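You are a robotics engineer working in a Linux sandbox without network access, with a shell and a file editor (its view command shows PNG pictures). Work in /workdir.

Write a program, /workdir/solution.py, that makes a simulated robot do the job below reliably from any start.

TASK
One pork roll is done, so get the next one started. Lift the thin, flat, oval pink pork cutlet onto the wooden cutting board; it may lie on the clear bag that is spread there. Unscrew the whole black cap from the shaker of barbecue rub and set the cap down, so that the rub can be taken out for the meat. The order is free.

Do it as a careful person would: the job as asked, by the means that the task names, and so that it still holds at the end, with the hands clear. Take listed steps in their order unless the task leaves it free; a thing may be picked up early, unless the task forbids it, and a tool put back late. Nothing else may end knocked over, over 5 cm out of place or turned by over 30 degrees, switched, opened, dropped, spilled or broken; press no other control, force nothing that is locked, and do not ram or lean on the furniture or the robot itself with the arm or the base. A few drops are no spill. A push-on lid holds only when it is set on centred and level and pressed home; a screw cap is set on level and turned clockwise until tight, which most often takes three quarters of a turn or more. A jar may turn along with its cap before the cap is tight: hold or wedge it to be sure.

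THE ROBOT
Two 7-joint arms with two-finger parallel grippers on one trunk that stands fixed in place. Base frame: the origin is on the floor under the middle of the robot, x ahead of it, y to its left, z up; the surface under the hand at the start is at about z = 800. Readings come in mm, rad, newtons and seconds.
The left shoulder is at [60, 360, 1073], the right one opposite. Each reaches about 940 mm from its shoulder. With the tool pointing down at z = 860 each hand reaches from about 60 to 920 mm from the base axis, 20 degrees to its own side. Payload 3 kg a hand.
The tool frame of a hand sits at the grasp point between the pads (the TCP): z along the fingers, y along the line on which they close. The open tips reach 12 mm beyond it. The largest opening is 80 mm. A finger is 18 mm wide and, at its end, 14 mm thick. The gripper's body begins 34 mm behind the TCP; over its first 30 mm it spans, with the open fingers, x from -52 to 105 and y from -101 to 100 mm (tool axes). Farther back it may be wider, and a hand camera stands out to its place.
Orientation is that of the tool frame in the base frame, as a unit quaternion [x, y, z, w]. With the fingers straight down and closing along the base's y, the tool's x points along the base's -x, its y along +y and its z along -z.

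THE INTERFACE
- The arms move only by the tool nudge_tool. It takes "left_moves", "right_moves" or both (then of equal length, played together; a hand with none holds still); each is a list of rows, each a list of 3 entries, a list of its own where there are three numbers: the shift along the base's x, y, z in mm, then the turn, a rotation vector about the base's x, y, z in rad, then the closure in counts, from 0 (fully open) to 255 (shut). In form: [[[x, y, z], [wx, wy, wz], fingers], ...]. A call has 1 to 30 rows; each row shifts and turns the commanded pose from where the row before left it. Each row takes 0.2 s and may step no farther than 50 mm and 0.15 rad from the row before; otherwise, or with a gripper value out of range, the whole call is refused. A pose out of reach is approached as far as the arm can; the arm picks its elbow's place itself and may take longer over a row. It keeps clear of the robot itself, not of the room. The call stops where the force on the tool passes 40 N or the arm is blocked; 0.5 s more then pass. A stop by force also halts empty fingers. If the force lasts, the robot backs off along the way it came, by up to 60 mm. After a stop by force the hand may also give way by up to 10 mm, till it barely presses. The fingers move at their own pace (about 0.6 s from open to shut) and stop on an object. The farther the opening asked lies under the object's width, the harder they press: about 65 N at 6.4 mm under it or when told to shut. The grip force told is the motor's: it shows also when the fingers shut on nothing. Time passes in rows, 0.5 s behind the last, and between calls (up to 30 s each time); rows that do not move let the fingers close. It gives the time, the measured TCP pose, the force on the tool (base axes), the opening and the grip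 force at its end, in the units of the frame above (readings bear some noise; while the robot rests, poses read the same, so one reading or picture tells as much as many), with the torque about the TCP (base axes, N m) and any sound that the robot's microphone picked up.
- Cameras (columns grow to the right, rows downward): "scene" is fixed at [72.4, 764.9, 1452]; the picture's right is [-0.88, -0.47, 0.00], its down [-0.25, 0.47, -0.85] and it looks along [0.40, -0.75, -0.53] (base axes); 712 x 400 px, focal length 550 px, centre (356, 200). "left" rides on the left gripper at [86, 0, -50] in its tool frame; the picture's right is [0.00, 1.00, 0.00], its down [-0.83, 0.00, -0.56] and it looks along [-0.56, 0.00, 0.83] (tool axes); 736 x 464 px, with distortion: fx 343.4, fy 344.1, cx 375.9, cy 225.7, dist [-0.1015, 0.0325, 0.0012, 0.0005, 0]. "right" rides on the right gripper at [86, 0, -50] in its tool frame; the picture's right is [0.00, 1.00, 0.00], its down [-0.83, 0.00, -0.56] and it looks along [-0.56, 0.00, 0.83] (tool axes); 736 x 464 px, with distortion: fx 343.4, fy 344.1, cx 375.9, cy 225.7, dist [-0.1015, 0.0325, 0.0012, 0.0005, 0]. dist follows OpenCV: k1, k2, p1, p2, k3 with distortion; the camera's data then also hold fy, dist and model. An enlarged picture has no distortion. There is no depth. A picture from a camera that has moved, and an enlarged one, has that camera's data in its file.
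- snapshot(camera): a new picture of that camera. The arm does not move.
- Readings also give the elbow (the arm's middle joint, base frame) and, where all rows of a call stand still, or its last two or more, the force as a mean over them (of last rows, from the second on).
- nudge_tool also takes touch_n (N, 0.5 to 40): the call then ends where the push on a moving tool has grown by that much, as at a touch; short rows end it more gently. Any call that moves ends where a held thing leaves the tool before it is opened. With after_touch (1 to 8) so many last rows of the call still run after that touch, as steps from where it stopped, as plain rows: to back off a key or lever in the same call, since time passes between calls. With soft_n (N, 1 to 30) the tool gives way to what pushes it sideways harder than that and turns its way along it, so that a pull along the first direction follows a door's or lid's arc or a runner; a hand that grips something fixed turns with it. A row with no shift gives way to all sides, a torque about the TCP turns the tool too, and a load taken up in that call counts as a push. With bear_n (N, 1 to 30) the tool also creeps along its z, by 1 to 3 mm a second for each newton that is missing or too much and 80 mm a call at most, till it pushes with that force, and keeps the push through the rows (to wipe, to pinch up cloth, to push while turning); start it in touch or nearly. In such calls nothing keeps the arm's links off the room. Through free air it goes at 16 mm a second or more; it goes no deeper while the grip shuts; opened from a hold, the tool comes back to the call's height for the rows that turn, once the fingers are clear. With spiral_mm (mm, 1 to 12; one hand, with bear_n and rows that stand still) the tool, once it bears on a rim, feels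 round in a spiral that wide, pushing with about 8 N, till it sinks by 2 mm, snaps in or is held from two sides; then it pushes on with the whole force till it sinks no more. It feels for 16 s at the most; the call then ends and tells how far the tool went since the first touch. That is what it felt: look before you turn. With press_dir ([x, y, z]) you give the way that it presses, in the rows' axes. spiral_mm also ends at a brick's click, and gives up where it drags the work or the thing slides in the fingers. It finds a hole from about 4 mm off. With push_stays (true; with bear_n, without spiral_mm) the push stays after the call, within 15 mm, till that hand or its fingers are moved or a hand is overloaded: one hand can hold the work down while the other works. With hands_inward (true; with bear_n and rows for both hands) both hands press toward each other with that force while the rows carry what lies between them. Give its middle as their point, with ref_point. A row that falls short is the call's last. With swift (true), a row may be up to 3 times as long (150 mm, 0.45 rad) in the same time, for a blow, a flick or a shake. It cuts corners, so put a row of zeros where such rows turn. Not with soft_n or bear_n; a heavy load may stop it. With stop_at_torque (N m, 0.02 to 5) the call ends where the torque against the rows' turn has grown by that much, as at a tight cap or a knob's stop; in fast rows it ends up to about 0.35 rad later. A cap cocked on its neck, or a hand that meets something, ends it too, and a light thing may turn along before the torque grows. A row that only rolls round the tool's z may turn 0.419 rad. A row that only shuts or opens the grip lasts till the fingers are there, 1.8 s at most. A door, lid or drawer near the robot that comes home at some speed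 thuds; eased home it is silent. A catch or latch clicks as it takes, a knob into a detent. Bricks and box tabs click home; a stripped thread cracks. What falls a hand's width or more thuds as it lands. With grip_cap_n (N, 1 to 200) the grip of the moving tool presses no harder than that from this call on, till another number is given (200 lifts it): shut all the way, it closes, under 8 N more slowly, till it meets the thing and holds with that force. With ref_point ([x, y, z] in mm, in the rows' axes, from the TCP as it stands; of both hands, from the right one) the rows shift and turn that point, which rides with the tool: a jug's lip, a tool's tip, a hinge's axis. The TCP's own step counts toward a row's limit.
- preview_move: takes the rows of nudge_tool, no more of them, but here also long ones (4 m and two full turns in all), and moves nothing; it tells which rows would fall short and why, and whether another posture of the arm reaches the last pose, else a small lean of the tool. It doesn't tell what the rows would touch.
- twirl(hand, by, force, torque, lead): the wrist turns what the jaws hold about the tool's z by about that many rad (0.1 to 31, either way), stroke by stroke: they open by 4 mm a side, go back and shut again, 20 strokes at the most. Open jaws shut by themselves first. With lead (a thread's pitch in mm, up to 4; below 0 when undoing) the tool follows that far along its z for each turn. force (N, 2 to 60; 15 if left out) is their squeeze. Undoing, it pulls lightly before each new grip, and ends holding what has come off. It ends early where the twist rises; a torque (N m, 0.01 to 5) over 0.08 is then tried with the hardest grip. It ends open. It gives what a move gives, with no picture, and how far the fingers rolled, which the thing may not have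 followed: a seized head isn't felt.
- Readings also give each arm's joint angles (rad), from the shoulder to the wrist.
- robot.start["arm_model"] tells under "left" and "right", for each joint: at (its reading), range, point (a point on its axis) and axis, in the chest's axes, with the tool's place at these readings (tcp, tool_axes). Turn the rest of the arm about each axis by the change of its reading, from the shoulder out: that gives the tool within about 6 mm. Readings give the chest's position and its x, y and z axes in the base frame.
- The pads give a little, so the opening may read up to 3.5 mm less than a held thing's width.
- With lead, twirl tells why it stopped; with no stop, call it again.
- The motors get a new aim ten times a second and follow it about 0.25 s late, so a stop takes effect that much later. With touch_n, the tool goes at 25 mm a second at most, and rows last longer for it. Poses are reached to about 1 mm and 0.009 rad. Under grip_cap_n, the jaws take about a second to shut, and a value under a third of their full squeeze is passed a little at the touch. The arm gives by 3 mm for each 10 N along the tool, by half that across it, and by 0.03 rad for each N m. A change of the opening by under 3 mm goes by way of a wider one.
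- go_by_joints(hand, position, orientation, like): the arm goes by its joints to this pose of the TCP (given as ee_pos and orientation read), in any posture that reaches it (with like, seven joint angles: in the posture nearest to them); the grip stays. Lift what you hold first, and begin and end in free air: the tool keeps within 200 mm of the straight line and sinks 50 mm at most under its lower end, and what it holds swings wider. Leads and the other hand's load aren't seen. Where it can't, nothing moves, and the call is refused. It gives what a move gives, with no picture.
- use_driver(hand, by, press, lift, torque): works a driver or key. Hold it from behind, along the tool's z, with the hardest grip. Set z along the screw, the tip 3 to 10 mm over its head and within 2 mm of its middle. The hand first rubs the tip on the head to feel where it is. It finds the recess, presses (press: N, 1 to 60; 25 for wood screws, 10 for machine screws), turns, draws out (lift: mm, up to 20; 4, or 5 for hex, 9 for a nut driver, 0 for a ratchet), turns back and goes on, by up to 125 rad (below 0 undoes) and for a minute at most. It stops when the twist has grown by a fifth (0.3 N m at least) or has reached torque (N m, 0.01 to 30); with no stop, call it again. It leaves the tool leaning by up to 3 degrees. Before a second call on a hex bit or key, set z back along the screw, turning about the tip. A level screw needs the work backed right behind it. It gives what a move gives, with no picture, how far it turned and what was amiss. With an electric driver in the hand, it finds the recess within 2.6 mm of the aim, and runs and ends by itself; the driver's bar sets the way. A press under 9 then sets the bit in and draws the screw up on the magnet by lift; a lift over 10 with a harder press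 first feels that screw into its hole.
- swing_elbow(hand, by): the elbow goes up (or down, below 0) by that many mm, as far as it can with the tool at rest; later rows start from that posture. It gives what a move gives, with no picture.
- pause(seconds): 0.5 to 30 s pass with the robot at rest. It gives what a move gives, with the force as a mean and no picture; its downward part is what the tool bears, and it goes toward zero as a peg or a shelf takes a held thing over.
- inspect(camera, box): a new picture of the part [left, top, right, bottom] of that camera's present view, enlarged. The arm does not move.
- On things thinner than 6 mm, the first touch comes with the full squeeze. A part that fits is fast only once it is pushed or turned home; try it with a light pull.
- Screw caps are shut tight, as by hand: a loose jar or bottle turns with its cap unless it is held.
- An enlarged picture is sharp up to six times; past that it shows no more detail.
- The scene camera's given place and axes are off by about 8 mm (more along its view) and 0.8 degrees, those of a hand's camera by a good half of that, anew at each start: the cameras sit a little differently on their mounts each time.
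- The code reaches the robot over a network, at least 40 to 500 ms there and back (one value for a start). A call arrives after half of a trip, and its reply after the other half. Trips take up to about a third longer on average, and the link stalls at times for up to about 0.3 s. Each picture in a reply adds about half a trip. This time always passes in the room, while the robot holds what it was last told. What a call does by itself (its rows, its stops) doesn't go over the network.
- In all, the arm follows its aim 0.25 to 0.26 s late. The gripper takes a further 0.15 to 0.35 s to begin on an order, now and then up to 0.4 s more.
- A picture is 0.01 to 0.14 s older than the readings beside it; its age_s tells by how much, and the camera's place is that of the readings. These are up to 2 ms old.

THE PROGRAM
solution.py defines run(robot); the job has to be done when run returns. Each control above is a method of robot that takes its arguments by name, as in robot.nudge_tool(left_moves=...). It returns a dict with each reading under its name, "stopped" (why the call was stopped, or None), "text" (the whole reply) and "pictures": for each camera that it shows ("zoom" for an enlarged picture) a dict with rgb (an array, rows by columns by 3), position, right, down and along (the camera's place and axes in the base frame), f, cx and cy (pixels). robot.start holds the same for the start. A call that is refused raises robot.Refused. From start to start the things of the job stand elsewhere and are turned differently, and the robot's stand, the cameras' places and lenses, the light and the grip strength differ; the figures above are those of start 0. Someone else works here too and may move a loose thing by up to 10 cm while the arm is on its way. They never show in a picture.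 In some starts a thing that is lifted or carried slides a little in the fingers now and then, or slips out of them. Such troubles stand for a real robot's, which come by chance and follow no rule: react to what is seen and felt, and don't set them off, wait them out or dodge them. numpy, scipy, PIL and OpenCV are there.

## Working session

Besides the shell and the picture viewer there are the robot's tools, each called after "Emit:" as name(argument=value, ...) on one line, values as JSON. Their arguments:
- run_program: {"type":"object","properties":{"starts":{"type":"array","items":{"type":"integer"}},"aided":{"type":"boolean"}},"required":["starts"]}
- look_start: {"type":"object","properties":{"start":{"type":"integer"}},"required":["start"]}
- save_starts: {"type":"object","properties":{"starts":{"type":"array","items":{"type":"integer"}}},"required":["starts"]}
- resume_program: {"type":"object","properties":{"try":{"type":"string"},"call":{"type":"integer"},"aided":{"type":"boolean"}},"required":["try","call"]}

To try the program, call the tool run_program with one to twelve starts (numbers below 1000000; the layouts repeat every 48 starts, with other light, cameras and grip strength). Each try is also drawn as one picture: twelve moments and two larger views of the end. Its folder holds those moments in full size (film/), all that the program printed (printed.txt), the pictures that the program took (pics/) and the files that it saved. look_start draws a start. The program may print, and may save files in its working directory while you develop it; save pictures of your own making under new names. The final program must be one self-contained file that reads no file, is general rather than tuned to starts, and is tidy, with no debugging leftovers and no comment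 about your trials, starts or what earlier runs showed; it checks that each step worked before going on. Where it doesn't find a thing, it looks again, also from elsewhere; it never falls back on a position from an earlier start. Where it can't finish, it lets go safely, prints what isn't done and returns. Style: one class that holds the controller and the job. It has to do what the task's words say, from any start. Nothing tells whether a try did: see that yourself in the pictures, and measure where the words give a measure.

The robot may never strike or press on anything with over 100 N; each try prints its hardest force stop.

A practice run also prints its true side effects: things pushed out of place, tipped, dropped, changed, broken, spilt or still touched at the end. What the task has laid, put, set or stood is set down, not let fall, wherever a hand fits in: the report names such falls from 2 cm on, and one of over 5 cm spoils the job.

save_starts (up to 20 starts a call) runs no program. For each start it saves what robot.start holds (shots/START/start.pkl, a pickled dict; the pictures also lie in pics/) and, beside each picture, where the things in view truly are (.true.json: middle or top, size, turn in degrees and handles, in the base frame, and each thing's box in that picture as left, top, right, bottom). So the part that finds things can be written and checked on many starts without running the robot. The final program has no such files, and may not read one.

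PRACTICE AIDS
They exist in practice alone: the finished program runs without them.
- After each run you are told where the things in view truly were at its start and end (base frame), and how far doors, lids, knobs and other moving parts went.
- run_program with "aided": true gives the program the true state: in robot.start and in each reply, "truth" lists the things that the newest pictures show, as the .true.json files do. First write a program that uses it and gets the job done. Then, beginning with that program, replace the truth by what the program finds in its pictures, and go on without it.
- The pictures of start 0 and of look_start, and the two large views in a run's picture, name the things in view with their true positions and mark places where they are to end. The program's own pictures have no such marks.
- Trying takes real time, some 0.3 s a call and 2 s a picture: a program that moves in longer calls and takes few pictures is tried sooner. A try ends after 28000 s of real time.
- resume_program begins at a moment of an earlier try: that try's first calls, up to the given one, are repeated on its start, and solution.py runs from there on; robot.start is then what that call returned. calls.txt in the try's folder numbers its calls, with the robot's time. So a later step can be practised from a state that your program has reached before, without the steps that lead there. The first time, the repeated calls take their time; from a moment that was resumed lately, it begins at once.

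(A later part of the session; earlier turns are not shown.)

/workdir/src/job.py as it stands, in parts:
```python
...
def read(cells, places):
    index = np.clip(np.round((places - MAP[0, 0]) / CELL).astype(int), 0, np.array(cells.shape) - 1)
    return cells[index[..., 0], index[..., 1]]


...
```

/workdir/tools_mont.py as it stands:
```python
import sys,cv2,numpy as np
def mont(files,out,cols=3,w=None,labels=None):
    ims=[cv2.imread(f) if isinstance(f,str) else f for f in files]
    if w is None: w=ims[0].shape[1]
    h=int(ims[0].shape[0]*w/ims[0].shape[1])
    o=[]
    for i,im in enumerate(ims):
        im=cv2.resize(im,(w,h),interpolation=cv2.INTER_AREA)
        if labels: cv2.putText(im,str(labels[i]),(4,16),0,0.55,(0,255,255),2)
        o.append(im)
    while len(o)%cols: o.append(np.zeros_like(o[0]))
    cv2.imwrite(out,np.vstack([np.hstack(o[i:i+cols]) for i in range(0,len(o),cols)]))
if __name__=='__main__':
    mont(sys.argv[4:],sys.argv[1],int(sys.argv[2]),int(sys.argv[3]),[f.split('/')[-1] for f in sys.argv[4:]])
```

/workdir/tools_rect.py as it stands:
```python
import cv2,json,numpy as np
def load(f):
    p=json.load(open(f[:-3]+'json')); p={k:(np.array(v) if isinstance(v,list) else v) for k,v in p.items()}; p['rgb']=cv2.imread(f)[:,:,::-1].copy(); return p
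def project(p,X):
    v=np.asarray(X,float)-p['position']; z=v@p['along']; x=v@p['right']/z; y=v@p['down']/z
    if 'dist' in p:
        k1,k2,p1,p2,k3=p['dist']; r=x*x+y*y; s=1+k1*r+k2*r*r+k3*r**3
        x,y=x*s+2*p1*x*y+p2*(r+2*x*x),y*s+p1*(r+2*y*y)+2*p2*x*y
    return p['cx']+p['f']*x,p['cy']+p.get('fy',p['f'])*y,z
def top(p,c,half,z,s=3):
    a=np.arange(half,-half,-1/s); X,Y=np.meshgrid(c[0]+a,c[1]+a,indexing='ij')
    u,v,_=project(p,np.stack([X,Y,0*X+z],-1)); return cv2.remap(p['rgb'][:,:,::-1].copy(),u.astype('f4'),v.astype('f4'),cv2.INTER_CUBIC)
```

Emit:
run_program(starts=[874811,452126,266400,630450,141096,160195,755143,127623,864405,308214,656444,854789])

```text
start 874811: the program ran to its end; ended at 216 s after 126 calls; force stops 0; side effects: none; picture: runs/038_start874811/film.png
truly, at the start (base frame, mm): pounded pork cutlet middle [399.0, 304.0, 804.0]; cutting board top [840.0, 387.0, 820.0], turned -90.0 degrees; barbecue rub shaker middle [228.0, 5.0, 865.0], turned 97.0 degrees; sauce flip lid middle [659.0, 20.0, 991.0], turned to -0.0 degrees (shut 0.0, open 150.0); barbecue sauce bottle middle [660.0, 20.0, 893.0], turned -90.0 degrees; shaker flap middle [229.0, 12.0, 947.0], turned to 62.0 degrees (shut 0.0, open 130.0); button middle [505.0, 70.0, 817.0], slid to -0.0 (shut 0.0, open 2.0); probe thermometer middle [505.0, -15.0, 808.0], turned -90.0 degrees; black sifter cap middle [228.0, 5.0, 925.0], turned 97.0 degrees; pastry brush middle [575.0, -60.0, 806.0], turned -90.0 degrees; steel sauce bowl middle [690.0, -85.0, 826.0], turned -90.0 degrees; slab of sliced bacon middle [604.0, 574.0, 826.0]; bacon wrapper middle [596.0, 598.0, 818.0]; clear zip bag middle [716.0, 387.0, 820.0]; tongs middle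 [518.0, -286.0, 815.0], turned -90.0 degrees; bacon-wrapped pork roll middle [630.0, -292.0, 826.0]
truly, at the end (base frame, mm): pounded pork cutlet middle [678.0, 351.0, 824.0]; cutting board top [840.0, 387.0, 820.0], turned -90.0 degrees; barbecue rub shaker middle [227.0, 5.0, 865.0], turned 97.0 degrees; smoker lid middle [599.0, -711.0, 872.0], turned to -0.0 degrees (shut 0.0, open 102.0); slab of sliced bacon middle [604.0, 574.0, 826.0]
truly, parts that move: sauce flip lid turns from 0 (shut) to 150 (open) degrees: -0 at the start, -0 to -0 on the way, -0 at the end; shaker flap turns from 0 (shut) to 130 (open) degrees: 62 at the start, 61.9 to 62 on the way, 61.9 at the end; button slides from 0 (shut) to 2 (open) mm: -0 at the start, -0 to -0 on the way, -0 at the end; smoker lid turns from 0 (shut) to 102 (open) degrees: -0 at the start, -0 to -0 on the way, -0 at the end
Done: laying the cutlet on the board.
Done: taking the cap off.

start 452126: the program ran to its end; ended at 216 s after 126 calls; force stops 0; side effects: none; picture: runs/038_start452126/film.png
truly, at the start (base frame, mm): pounded pork cutlet middle [399.0, 304.0, 804.0]; cutting board top [840.0, 387.0, 820.0], turned -90.0 degrees; barbecue rub shaker middle [363.0, 7.0, 865.0], turned -153.0 degrees; sauce flip lid middle [659.0, 20.0, 991.0], turned to -0.0 degrees (shut 0.0, open 150.0); barbecue sauce bottle middle [660.0, 20.0, 893.0], turned -90.0 degrees; shaker flap middle [356.0, 6.0, 947.0], turned to 62.0 degrees (shut 0.0, open 130.0); black sifter cap middle [363.0, 7.0, 925.0], turned -153.0 degrees; button middle [505.0, 70.0, 817.0], slid to -0.0 (shut 0.0, open 2.0); probe thermometer middle [505.0, -15.0, 808.0], turned -90.0 degrees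; pastry brush middle [575.0, -60.0, 806.0], turned -90.0 degrees; steel sauce bowl middle [690.0, -85.0, 826.0], turned -90.0 degrees; slab of sliced bacon middle [604.0, 574.0, 826.0]; bacon wrapper middle [596.0, 598.0, 818.0]; tongs middle [518.0, -286.0, 815.0], turned -90.0 degrees; bacon-wrapped pork roll middle [630.0, -292.0, 826.0]
truly, at the end (base frame, mm): pounded pork cutlet middle [680.0, 360.0, 824.0]; cutting board top [840.0, 387.0, 820.0], turned -90.0 degrees; barbecue rub shaker middle [362.0, 7.0, 865.0], turned -153.0 degrees; smoker lid middle [599.0, -711.0, 872.0], turned to -0.0 degrees (shut 0.0, open 102.0); slab of sliced bacon middle [604.0, 574.0, 826.0]; bacon wrapper middle [596.0, 598.0, 818.0]
truly, parts that move: sauce flip lid turns from 0 (shut) to 150 (open) degrees: -0 at the start, -0 to -0 on the way, -0 at the end; shaker flap turns from 0 (shut) to 130 (open) degrees: 62 at the start, 61.9 to 62 on the way, 61.9 at the end; button slides from 0 (shut) to 2 (open) mm: -0 at the start, -0 to -0 on the way, -0 at the end; smoker lid turns from 0 (shut) to 102 (open) degrees: -0 at the start, -0 to -0 on the way, -0 at the end
Done: laying the cutlet on the board.
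Done: taking the cap off.

start 266400: the program ran to its end; ended at 215 s after 132 calls; force stops 0; side effects: none; picture: runs/038_start266400/film.png
truly, at the start (base frame, mm): pounded pork cutlet middle [399.0, 104.0, 804.0]; cutting board top [840.0, 187.0, 820.0], turned -90.0 degrees; barbecue rub shaker middle [361.0, -56.0, 865.0], turned -94.0 degrees; sauce flip lid middle [659.0, -180.0, 991.0], turned to -0.0 degrees (shut 0.0, open 150.0); barbecue sauce bottle middle [660.0, -180.0, 893.0], turned -90.0 degrees; button middle [505.0, -130.0, 817.0], slid to -0.0 (shut 0.0, open 2.0); steel sauce bowl middle [690.0, -285.0, 826.0], turned -90.0 degrees; pastry brush middle [575.0, -260.0, 806.0], turned -90.0 degrees; probe thermometer middle [505.0, -215.0, 808.0], turned -90.0 degrees; shaker flap middle [358.0, -62.0, 947.0], turned to 62.0 degrees (shut 0.0, open 130.0); black sifter cap middle [361.0, -56.0, 925.0], turned -94.0 degrees; slab of sliced bacon middle [604.0, 374.0, 826.0]; bacon wrapper middle [596.0, 398.0, 818.0]; clear zip bag middle [716.0, 187.0, 820.0]; bacon-wrapped pork roll middle [630.0, -492.0, 826.0]; ham slice middle [737.0, -437.0, 803.0]
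truly, at the end (base frame, mm): pounded pork cutlet middle [683.0, 220.0, 824.0]; cutting board top [840.0, 187.0, 820.0], turned -90.0 degrees; barbecue rub shaker middle [362.0, -57.0, 865.0], turned -95.0 degrees; tongs middle [518.0, -486.0, 815.0], turned -90.0 degrees
truly, parts that move: sauce flip lid turns from 0 (shut) to 150 (open) degrees: -0 at the start, -0 to -0 on the way, -0 at the end; button slides from 0 (shut) to 2 (open) mm: -0 at the start, -0 to -0 on the way, -0 at the end; shaker flap turns from 0 (shut) to 130 (open) degrees: 62 at the start, 61.9 to 62 on the way, 61.9 at the end
Done: laying the cutlet on the board.
Done: taking the cap off.

start 630450: the program ran to its end; ended at 258 s after 132 calls; force stops 0; side effects: none; picture: runs/038_start630450/film.png
truly, at the start (base frame, mm): pounded pork cutlet middle [499.0, 204.0, 804.0]; cutting board top [940.0, 287.0, 820.0], turned -90.0 degrees; barbecue rub shaker middle [397.0, 73.0, 865.0], turned -45.0 degrees; shaker flap middle [400.0, 67.0, 947.0], turned to 62.0 degrees (shut 0.0, open 130.0); black sifter cap middle [397.0, 73.0, 925.0], turned -45.0 degrees; sauce flip lid middle [759.0, -80.0, 991.0], turned to -0.0 degrees (shut 0.0, open 150.0); button middle [605.0, -30.0, 817.0], slid to -0.0 (shut 0.0, open 2.0); probe thermometer middle [605.0, -115.0, 808.0], turned -90.0 degrees; barbecue sauce bottle middle [760.0, -80.0, 893.0], turned -90.0 degrees; pastry brush middle [675.0, -160.0, 806.0], turned -90.0 degrees; steel sauce bowl middle [790.0, -185.0, 826.0], turned -90.0 degrees; slab of sliced bacon middle [704.0, 474.0, 826.0]; bacon wrapper middle [696.0, 498.0, 818.0]
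truly, at the end (base frame, mm): pounded pork cutlet middle [776.0, 308.0, 824.0]; cutting board top [940.0, 287.0, 820.0], turned -90.0 degrees; barbecue rub shaker middle [398.0, 72.0, 865.0], turned -45.0 degrees
truly, parts that move: shaker flap turns from 0 (shut) to 130 (open) degrees: 62 at the start, 61.8 to 62 on the way, 61.8 at the end; sauce flip lid turns from 0 (shut) to 150 (open) degrees: -0 at the start, -0 to -0 on the way, -0 at the end; button slides from 0 (shut) to 2 (open) mm: -0 at the start, -0 to -0 on the way, -0 at the end
Done: laying the cutlet on the board.
Done: taking the cap off.

start 141096: the program ran to its end; ended at 221 s after 127 calls; force stops 0; side effects: none; picture: runs/038_start141096/film.png
truly, at the start (base frame, mm): pounded pork cutlet middle [399.0, 204.0, 804.0]; cutting board top [840.0, 287.0, 820.0], turned -90.0 degrees; barbecue rub shaker middle [382.0, -217.0, 865.0], turned 144.0 degrees; sauce flip lid middle [659.0, -80.0, 991.0], turned to -0.0 degrees (shut 0.0, open 150.0); shaker flap middle [378.0, -212.0, 947.0], turned to 62.0 degrees (shut 0.0, open 130.0); black sifter cap middle [382.0, -217.0, 925.0], turned 144.0 degrees; barbecue sauce bottle middle [660.0, -80.0, 893.0], turned -90.0 degrees; pastry brush middle [575.0, -160.0, 806.0], turned -90.0 degrees; steel sauce bowl middle [690.0, -185.0, 826.0], turned -90.0 degrees; probe thermometer middle [505.0, -115.0, 808.0], turned -90.0 degrees; clear zip bag middle [716.0, 287.0, 820.0]; bacon-wrapped pork roll middle [630.0, -392.0, 826.0]; slab of sliced bacon middle [604.0, 474.0, 826.0]; tongs middle [518.0, -386.0, 815.0], turned -90.0 degrees; button middle [505.0, -30.0, 817.0], slid to -0.0 (shut 0.0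, open 2.0); bacon wrapper middle [596.0, 498.0, 818.0]
truly, at the end (base frame, mm): pounded pork cutlet middle [681.0, 304.0, 824.0]; cutting board top [840.0, 287.0, 820.0], turned -90.0 degrees; barbecue rub shaker middle [383.0, -216.0, 865.0], turned 144.0 degrees; shaker flap middle [417.0, -334.0, 834.0], turned to 61.9 degrees (shut 0.0, open 130.0); black sifter cap middle [416.0, -340.0, 811.0], turned 98.0 degrees; tongs middle [518.0, -386.0, 815.0], turned -90.0 degrees; slab of sliced bacon middle [604.0, 474.0, 826.0]; bacon wrapper middle [596.0, 498.0, 818.0]
truly, parts that move: sauce flip lid turns from 0 (shut) to 150 (open) degrees: -0 at the start, -0 to -0 on the way, -0 at the end; shaker flap turns from 0 (shut) to 130 (open) degrees: 62 at the start, 61.9 to 62 on the way, 61.9 at the end; button slides from 0 (shut) to 2 (open) mm: -0 at the start, -0 to -0 on the way, -0 at the end
Done: laying the cutlet on the board.
Done: taking the cap off.

start 160195: the program ran to its end; ended at 210 s after 125 calls; force stops 0; side effects: none; picture: runs/038_start160195/film.png
truly, at the start (base frame, mm): pounded pork cutlet middle [399.0, 304.0, 804.0]; cutting board top [840.0, 387.0, 820.0], turned -90.0 degrees; barbecue rub shaker middle [464.0, 161.0, 865.0], turned 79.0 degrees; sauce flip lid middle [659.0, 20.0, 991.0], turned to -0.0 degrees (shut 0.0, open 150.0); shaker flap middle [467.0, 167.0, 947.0], turned to 62.0 degrees (shut 0.0, open 130.0); barbecue sauce bottle middle [660.0, 20.0, 893.0], turned -90.0 degrees; black sifter cap middle [464.0, 161.0, 925.0], turned 79.0 degrees; button middle [505.0, 70.0, 817.0], slid to -0.0 (shut 0.0, open 2.0); probe thermometer middle [505.0, -15.0, 808.0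], turned -90.0 degrees; pastry brush middle [575.0, -60.0, 806.0], turned -90.0 degrees; steel sauce bowl middle [690.0, -85.0, 826.0], turned -90.0 degrees; slab of sliced bacon middle [604.0, 574.0, 826.0]; bacon wrapper middle [596.0, 598.0, 818.0]; tongs middle [518.0, -286.0, 815.0], turned -90.0 degrees; bacon-wrapped pork roll middle [630.0, -292.0, 826.0]; ham slice middle [737.0, -237.0, 803.0]
truly, at the end (base frame, mm): pounded pork cutlet middle [679.0, 318.0, 824.0]; cutting board top [840.0, 387.0, 820.0], turned -90.0 degrees; barbecue rub shaker middle [464.0, 161.0, 865.0], turned 78.0 degrees; smoker lid middle [599.0, -711.0, 872.0], turned to -0.0 degrees (shut 0.0, open 102.0); slab of sliced bacon middle [604.0, 574.0, 826.0]
truly, parts that move: sauce flip lid turns from 0 (shut) to 150 (open) degrees: -0 at the start, -0 to -0 on the way, -0 at the end; shaker flap turns from 0 (shut) to 130 (open) degrees: 62 at the start, 61.9 to 62 on the way, 61.9 at the end; button slides from 0 (shut) to 2 (open) mm: -0 at the start, -0 to -0 on the way, -0 at the end; smoker lid turns from 0 (shut) to 102 (open) degrees: -0 at the start, -0 to -0 on the way, -0 at the end
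Done: laying the cutlet on the board.
Done: taking the cap off.

start 755143: the program ran to its end; ended at 208 s after 125 calls; force stops 0; side effects: none; picture: runs/038_start755143/film.png
truly, at the start (base frame, mm): pounded pork cutlet middle [399.0, 304.0, 804.0]; cutting board top [840.0, 387.0, 820.0], turned -90.0 degrees; barbecue rub shaker middle [321.0, -79.0, 865.0], turned -154.0 degrees; sauce flip lid middle [659.0, 20.0, 991.0], turned to -0.0 degrees (shut 0.0, open 150.0); barbecue sauce bottle middle [660.0, 20.0, 893.0], turned -90.0 degrees; steel sauce bowl middle [690.0, -85.0, 826.0], turned -90.0 degrees; pastry brush middle [575.0, -60.0, 806.0], turned -90.0 degrees; probe thermometer middle [505.0, -15.0, 808.0], turned -90.0 degrees; button middle [505.0, 70.0, 817.0], slid to -0.0 (shut 0.0, open 2.0); bacon-wrapped pork roll middle [630.0, -292.0, 826.0]; ham slice middle [737.0, -237.0, 803.0]; shaker flap middle [314.0, -80.0, 947.0], turned to 62.0 degrees (shut 0.0, open 130.0); black sifter cap middle [321.0, -79.0, 925.0], turned -154.0 degrees; tongs middle [518.0, -286.0, 815.0], turned -90.0 degrees; white prep tray middle [735.0, -290.0, 808.0], turned -90.0 degrees; bacon rasher middle [820.0, -290.0, 803.0]
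truly, at the end (base frame, mm): pounded pork cutlet middle [686.0, 362.0, 824.0]; cutting board top [840.0, 387.0, 820.0], turned -90.0 degrees; barbecue rub shaker middle [321.0, -79.0, 865.0], turned -154.0 degrees; smoker lid middle [599.0, -711.0, 872.0], turned to -0.0 degrees (shut 0.0, open 102.0); slab of sliced bacon middle [604.0, 574.0, 826.0]
truly, parts that move: sauce flip lid turns from 0 (shut) to 150 (open) degrees: -0 at the start, -0 to -0 on the way, -0 at the end; button slides from 0 (shut) to 2 (open) mm: -0 at the start, -0 to -0 on the way, -0 at the end; shaker flap turns from 0 (shut) to 130 (open) degrees: 62 at the start, 61.9 to 62 on the way, 61.9 at the end; smoker lid turns from 0 (shut) to 102 (open) degrees: -0 at the start, -0 to -0 on the way, -0 at the end
Done: laying the cutlet on the board.
Done: taking the cap off.

start 127623: the program ran to its end; ended at 241 s after 124 calls; force stops 0; side effects: none; picture: runs/038_start127623/film.png
truly, at the start (base frame, mm): pounded pork cutlet middle [449.0, -246.0, 804.0]; cutting board top [890.0, -163.0, 820.0], turned -90.0 degrees; barbecue rub shaker middle [423.0, -470.0, 865.0], turned 1.0 degrees; shaker flap middle [429.0, -472.0, 947.0], turned to 62.0 degrees (shut 0.0, open 130.0); black sifter cap middle [423.0, -470.0, 925.0], turned 1.0 degrees; slab of sliced bacon middle [654.0, 24.0, 826.0]; bacon wrapper middle [646.0, 48.0, 818.0]; clear zip bag middle [766.0, -163.0, 820.0]; sauce flip lid middle [709.0, -530.0, 991.0], turned to -0.0 degrees (shut 0.0, open 150.0); button middle [555.0, -480.0, 817.0], slid to -0.0 (shut 0.0, open 2.0); probe thermometer middle [555.0, -565.0, 808.0], turned -90.0 degrees; barbecue sauce bottle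 middle [710.0, -530.0, 893.0], turned -90.0 degrees; pastry brush middle [625.0, -610.0, 806.0], turned -90.0 degrees; bamboo cutting board middle [890.0, -163.0, 810.0], turned -92.0 degrees
truly, at the end (base frame, mm): pounded pork cutlet middle [735.0, -230.0, 824.0]; cutting board top [890.0, -163.0, 820.0], turned -90.0 degrees; barbecue rub shaker middle [423.0, -470.0, 865.0], turned 1.0 degrees; sauce flip lid middle [709.0, -530.0, 991.0], turned to -0.0 degrees (shut 0.0, open 150.0); shaker flap middle [480.0, -688.0, 834.0], turned to 61.8 degrees (shut 0.0, open 130.0); button middle [555.0, -480.0, 817.0], slid to -0.0 (shut 0.0, open 2.0); probe thermometer middle [555.0, -565.0, 808.0], turned -90.0 degrees; black sifter cap middle [481.0, -681.0, 811.0], turned -75.0 degrees; barbecue sauce bottle middle [710.0, -530.0, 893.0], turned -90.0 degrees
truly, parts that move: shaker flap turns from 0 (shut) to 130 (open) degrees: 62 at the start, 61.8 to 62 on the way, 61.8 at the end; sauce flip lid turns from 0 (shut) to 150 (open) degrees: -0 at the start, -0 to -0 on the way, -0 at the end; button slides from 0 (shut) to 2 (open) mm: -0 at the start, -0 to -0 on the way, -0 at the end; kettle lid vent turns from 0 (shut) to 45 (open) degrees: 45 at the start, 45 to 45 on the way, 45 at the end
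Done: laying the cutlet on the board.
Done: taking the cap off.

start 864405: the program ran to its end; ended at 204 s after 123 calls; force stops 0; side effects: none; picture: runs/038_start864405/film.png
truly, at the start (base frame, mm): pounded pork cutlet middle [399.0, 204.0, 804.0]; cutting board top [840.0, 287.0, 820.0], turned -90.0 degrees; barbecue rub shaker middle [326.0, -58.0, 865.0], turned 68.0 degrees; shaker flap middle [330.0, -53.0, 947.0], turned to 62.0 degrees (shut 0.0, open 130.0); black sifter cap middle [326.0, -58.0, 925.0], turned 68.0 degrees; sauce flip lid middle [659.0, -80.0, 991.0], turned to -0.0 degrees (shut 0.0, open 150.0); button middle [505.0, -30.0, 817.0], slid to -0.0 (shut 0.0, open 2.0); probe thermometer middle [505.0, -115.0, 808.0], turned -90.0 degrees; barbecue sauce bottle middle [660.0, -80.0, 893.0], turned -90.0 degrees; slab of sliced bacon middle [604.0, 474.0, 826.0]; bacon wrapper middle [596.0, 498.0, 818.0]; pastry brush middle [575.0, -160.0, 806.0], turned -90.0 degrees; clear zip bag middle [716.0, 287.0, 820.0]; steel sauce bowl middle [690.0, -185.0, 826.0], turned -90.0 degrees
truly, at the end (base frame, mm): pounded pork cutlet middle [675.0, 323.0, 824.0]; cutting board top [840.0, 287.0, 820.0], turned -90.0 degrees; barbecue rub shaker middle [326.0, -58.0, 865.0], turned 68.0 degrees; slab of sliced bacon middle [604.0, 474.0, 826.0]; tongs middle [518.0, -386.0, 815.0], turned -90.0 degrees; bacon wrapper middle [596.0, 498.0, 818.0]
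truly, parts that move: shaker flap turns from 0 (shut) to 130 (open) degrees: 62 at the start, 61.9 to 62 on the way, 61.9 at the end; sauce flip lid turns from 0 (shut) to 150 (open) degrees: -0 at the start, -0 to -0 on the way, -0 at the end; button slides from 0 (shut) to 2 (open) mm: -0 at the start, -0 to -0 on the way, -0 at the end
Done: laying the cutlet on the board.
Done: taking the cap off.

start 308214: the program ran to its end; ended at 267 s after 134 calls; force stops 0; side effects: none; picture: runs/038_start308214/film.png
truly, at the start (base frame, mm): pounded pork cutlet middle [449.0, 54.0, 804.0]; cutting board top [890.0, 137.0, 820.0], turned -90.0 degrees; barbecue rub shaker middle [312.0, 53.0, 865.0], turned -5.0 degrees; sauce flip lid middle [709.0, -230.0, 991.0], turned to -0.0 degrees (shut 0.0, open 150.0); barbecue sauce bottle middle [710.0, -230.0, 893.0], turned -90.0 degrees; button middle [555.0, -180.0, 817.0], slid to -0.0 (shut 0.0, open 2.0); probe thermometer middle [555.0, -265.0, 808.0], turned -90.0 degrees; shaker flap middle [318.0, 50.0, 947.0], turned to 62.0 degrees (shut 0.0, open 130.0); bacon wrapper middle [646.0, 348.0, 818.0]; slab of sliced bacon middle [654.0, 324.0, 826.0]; black sifter cap middle [312.0, 53.0, 925.0], turned -5.0 degrees; pastry brush middle [625.0, -310.0, 806.0], turned -90.0 degrees; steel sauce bowl middle [740.0, -335.0, 826.0], turned -90.0 degrees
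truly, at the end (base frame, mm): pounded pork cutlet middle [730.0, 176.0, 824.0]; cutting board top [890.0, 137.0, 820.0], turned -90.0 degrees; barbecue rub shaker middle [312.0, 53.0, 865.0], turned -5.0 degrees; tongs middle [568.0, -536.0, 815.0], turned -90.0 degrees
truly, parts that move: sauce flip lid turns from 0 (shut) to 150 (open) degrees: -0 at the start, -0 to -0 on the way, -0 at the end; button slides from 0 (shut) to 2 (open) mm: -0 at the start, -0 to -0 on the way, -0 at the end; shaker flap turns from 0 (shut) to 130 (open) degrees: 62 at the start, 61.8 to 62 on the way, 61.8 at the end
Done: laying the cutlet on the board.
Done: taking the cap off.

start 656444: the program ran to its end; ended at 212 s after 125 calls; force stops 0; side effects: none; picture: runs/038_start656444/film.png
truly, at the start (base frame, mm): pounded pork cutlet middle [399.0, 204.0, 804.0]; cutting board top [840.0, 287.0, 820.0], turned -90.0 degrees; barbecue rub shaker middle [390.0, -51.0, 865.0], turned -134.0 degrees; sauce flip lid middle [659.0, -80.0, 991.0], turned to -0.0 degrees (shut 0.0, open 150.0); barbecue sauce bottle middle [660.0, -80.0, 893.0], turned -90.0 degrees; steel sauce bowl middle [690.0, -185.0, 826.0], turned -90.0 degrees; pastry brush middle [575.0, -160.0, 806.0], turned -90.0 degrees; shaker flap middle [384.0, -54.0, 947.0], turned to 62.0 degrees (shut 0.0, open 130.0); button middle [505.0, -30.0, 817.0], slid to -0.0 (shut 0.0, open 2.0); probe thermometer middle [505.0, -115.0, 808.0], turned -90.0 degrees; black sifter cap middle [390.0, -51.0, 925.0], turned -134.0 degrees; ham slice middle [737.0, -337.0, 803.0]; slab of sliced bacon middle [604.0, 474.0, 826.0]; bacon wrapper middle [596.0, 498.0, 818.0]; bacon-wrapped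 pork roll middle [630.0, -392.0, 826.0]; white prep tray middle [735.0, -390.0, 808.0], turned -90.0 degrees
truly, at the end (base frame, mm): pounded pork cutlet middle [681.0, 322.0, 824.0]; cutting board top [840.0, 287.0, 820.0], turned -90.0 degrees; barbecue rub shaker middle [389.0, -51.0, 865.0], turned -134.0 degrees; slab of sliced bacon middle [604.0, 474.0, 826.0]; bacon wrapper middle [596.0, 498.0, 818.0]; tongs middle [518.0, -386.0, 815.0], turned -90.0 degrees
truly, parts that move: sauce flip lid turns from 0 (shut) to 150 (open) degrees: -0 at the start, -0 to -0 on the way, -0 at the end; shaker flap turns from 0 (shut) to 130 (open) degrees: 62 at the start, 61.9 to 62 on the way, 61.9 at the end; button slides from 0 (shut) to 2 (open) mm: -0 at the start, -0 to -0 on the way, -0 at the end; mustard flip lid turns from 0 (shut) to 150 (open) degrees: -0 at the start, -0 to -0 on the way, -0 at the end
Done: laying the cutlet on the board.
Done: taking the cap off.

start 854789: the program ran to its end; ended at 205 s after 127 calls; force stops 0; side effects: none; picture: runs/038_start854789/film.png
truly, at the start (base frame, mm): pounded pork cutlet middle [399.0, 204.0, 804.0]; cutting board top [840.0, 287.0, 820.0], turned -90.0 degrees; barbecue rub shaker middle [350.0, -11.0, 865.0], turned -25.0 degrees; sauce flip lid middle [659.0, -80.0, 991.0], turned to -0.0 degrees (shut 0.0, open 150.0); barbecue sauce bottle middle [660.0, -80.0, 893.0], turned -90.0 degrees; shaker flap middle [355.0, -16.0, 947.0], turned to 62.0 degrees (shut 0.0, open 130.0); slab of sliced bacon middle [604.0, 474.0, 826.0]; black sifter cap middle [350.0, -11.0, 925.0], turned -25.0 degrees; bacon wrapper middle [596.0, 498.0, 818.0]; button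 middle [505.0, -30.0, 817.0], slid to -0.0 (shut 0.0, open 2.0); probe thermometer middle [505.0, -115.0, 808.0], turned -90.0 degrees; pastry brush middle [575.0, -160.0, 806.0], turned -90.0 degrees; steel sauce bowl middle [690.0, -185.0, 826.0], turned -90.0 degrees; clear zip bag middle [717.0, 287.0, 820.0]; bacon-wrapped pork roll middle [630.0, -392.0, 826.0]; tongs middle [518.0, -386.0, 815.0], turned -90.0 degrees
truly, at the end (base frame, mm): pounded pork cutlet middle [681.0, 328.0, 824.0]; cutting board top [840.0, 287.0, 820.0], turned -90.0 degrees; barbecue rub shaker middle [351.0, -11.0, 865.0], turned -26.0 degrees; slab of sliced bacon middle [604.0, 474.0, 826.0]; bacon wrapper middle [596.0, 498.0, 818.0]; tongs middle [518.0, -386.0, 815.0], turned -90.0 degrees
truly, parts that move: sauce flip lid turns from 0 (shut) to 150 (open) degrees: -0 at the start, -0 to -0 on the way, -0 at the end; shaker flap turns from 0 (shut) to 130 (open) degrees: 62 at the start, 61.9 to 62 on the way, 61.9 at the end; button slides from 0 (shut) to 2 (open) mm: -0 at the start, -0 to -0 on the way, -0 at the end; mustard flip lid turns from 0 (shut) to 150 (open) degrees: -0 at the start, -0 to -0 on the way, -0 at the end
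Done: laying the cutlet on the board.
Done: taking the cap off.
```

```bash
cd /workdir && cat > endcheck.py <<'EOF'
import glob,sys,cv2,numpy as np
from tools_mont import mont
ds=sorted(glob.glob(f'runs/{sys.argv[1]}_*')); ims=[]
for d in ds:
    c=open(d+'/calls.txt').read(); f=sorted(glob.glob(d+'/film/*'))
    print(d[5:],len(glob.glob(d+'/pics/*.png')),'pics; pauses',c.count('pause'),'swings',c.count('go_by_joints'))
    a,b=cv2.imread(f[0]),cv2.imread(f[-1])
    m=np.uint8(cv2.GaussianBlur(cv2.absdiff(a,b).max(-1),(0,0),1)>22)
    cv2.drawContours(b,cv2.findContours(cv2.dilate(m,np.ones((5,5))),cv2.RETR_EXTERNAL,cv2.CHAIN_APPROX_SIMPLE)[0],-1,(0,255,0),1)
    ims.append(b[22:-22])
mont(ims,'v/b.png',3,600,[d.split('start')[1] for d in ds])
EOF
OMP_NUM_THREADS=1 python3 bagturn.py 038; python3 endcheck.py 038
```

```text
038_start127623 start -5.0 turn 0.1 shift 0  fit 0.13 0.12
038_start141096 start -4.3 turn -0.1 shift 0  fit 0.12 0.12
038_start160195 start -5.3 turn 0.4 shift 0  fit 0.13 0.12
038_start266400 start -5.7 turn 0.1 shift 0  fit 0.13 0.13
038_start308214 start -5.7 turn 1.0 shift 3  fit 0.12 0.12
038_start452126 start -4.9 turn 0.1 shift 2  fit 0.11 0.12
038_start630450 start -5.1 turn 1.0 shift 6  fit 0.12 0.12
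038_start656444 start -5.7 turn -0.1 shift 0  fit 0.13 0.13
038_start755143 start -5.1 turn 0.1 shift 0  fit 0.12 0.12
038_start854789 start -5.8 turn -0.2 shift 0  fit 0.13 0.13
038_start864405 start -5.6 turn 0.3 shift 1  fit 0.14 0.14
038_start874811 start -5.1 turn -0.0 shift 0  fit 0.13 0.13
038_start127623 33 pics; pauses 1 swings 2
038_start141096 33 pics; pauses 1 swings 2
038_start160195 33 pics; pauses 1 swings 2
038_start266400 33 pics; pauses 1 swings 2
038_start308214 33 pics; pauses 1 swings 2
038_start452126 33 pics; pauses 1 swings 2
038_start630450 33 pics; pauses 1 swings 2
038_start656444 33 pics; pauses 1 swings 2
038_start755143 33 pics; pauses 1 swings 2
038_start854789 33 pics; pauses 1 swings 2
038_start864405 33 pics; pauses 1 swings 2
038_start874811 33 pics; pauses 1 swings 2
```

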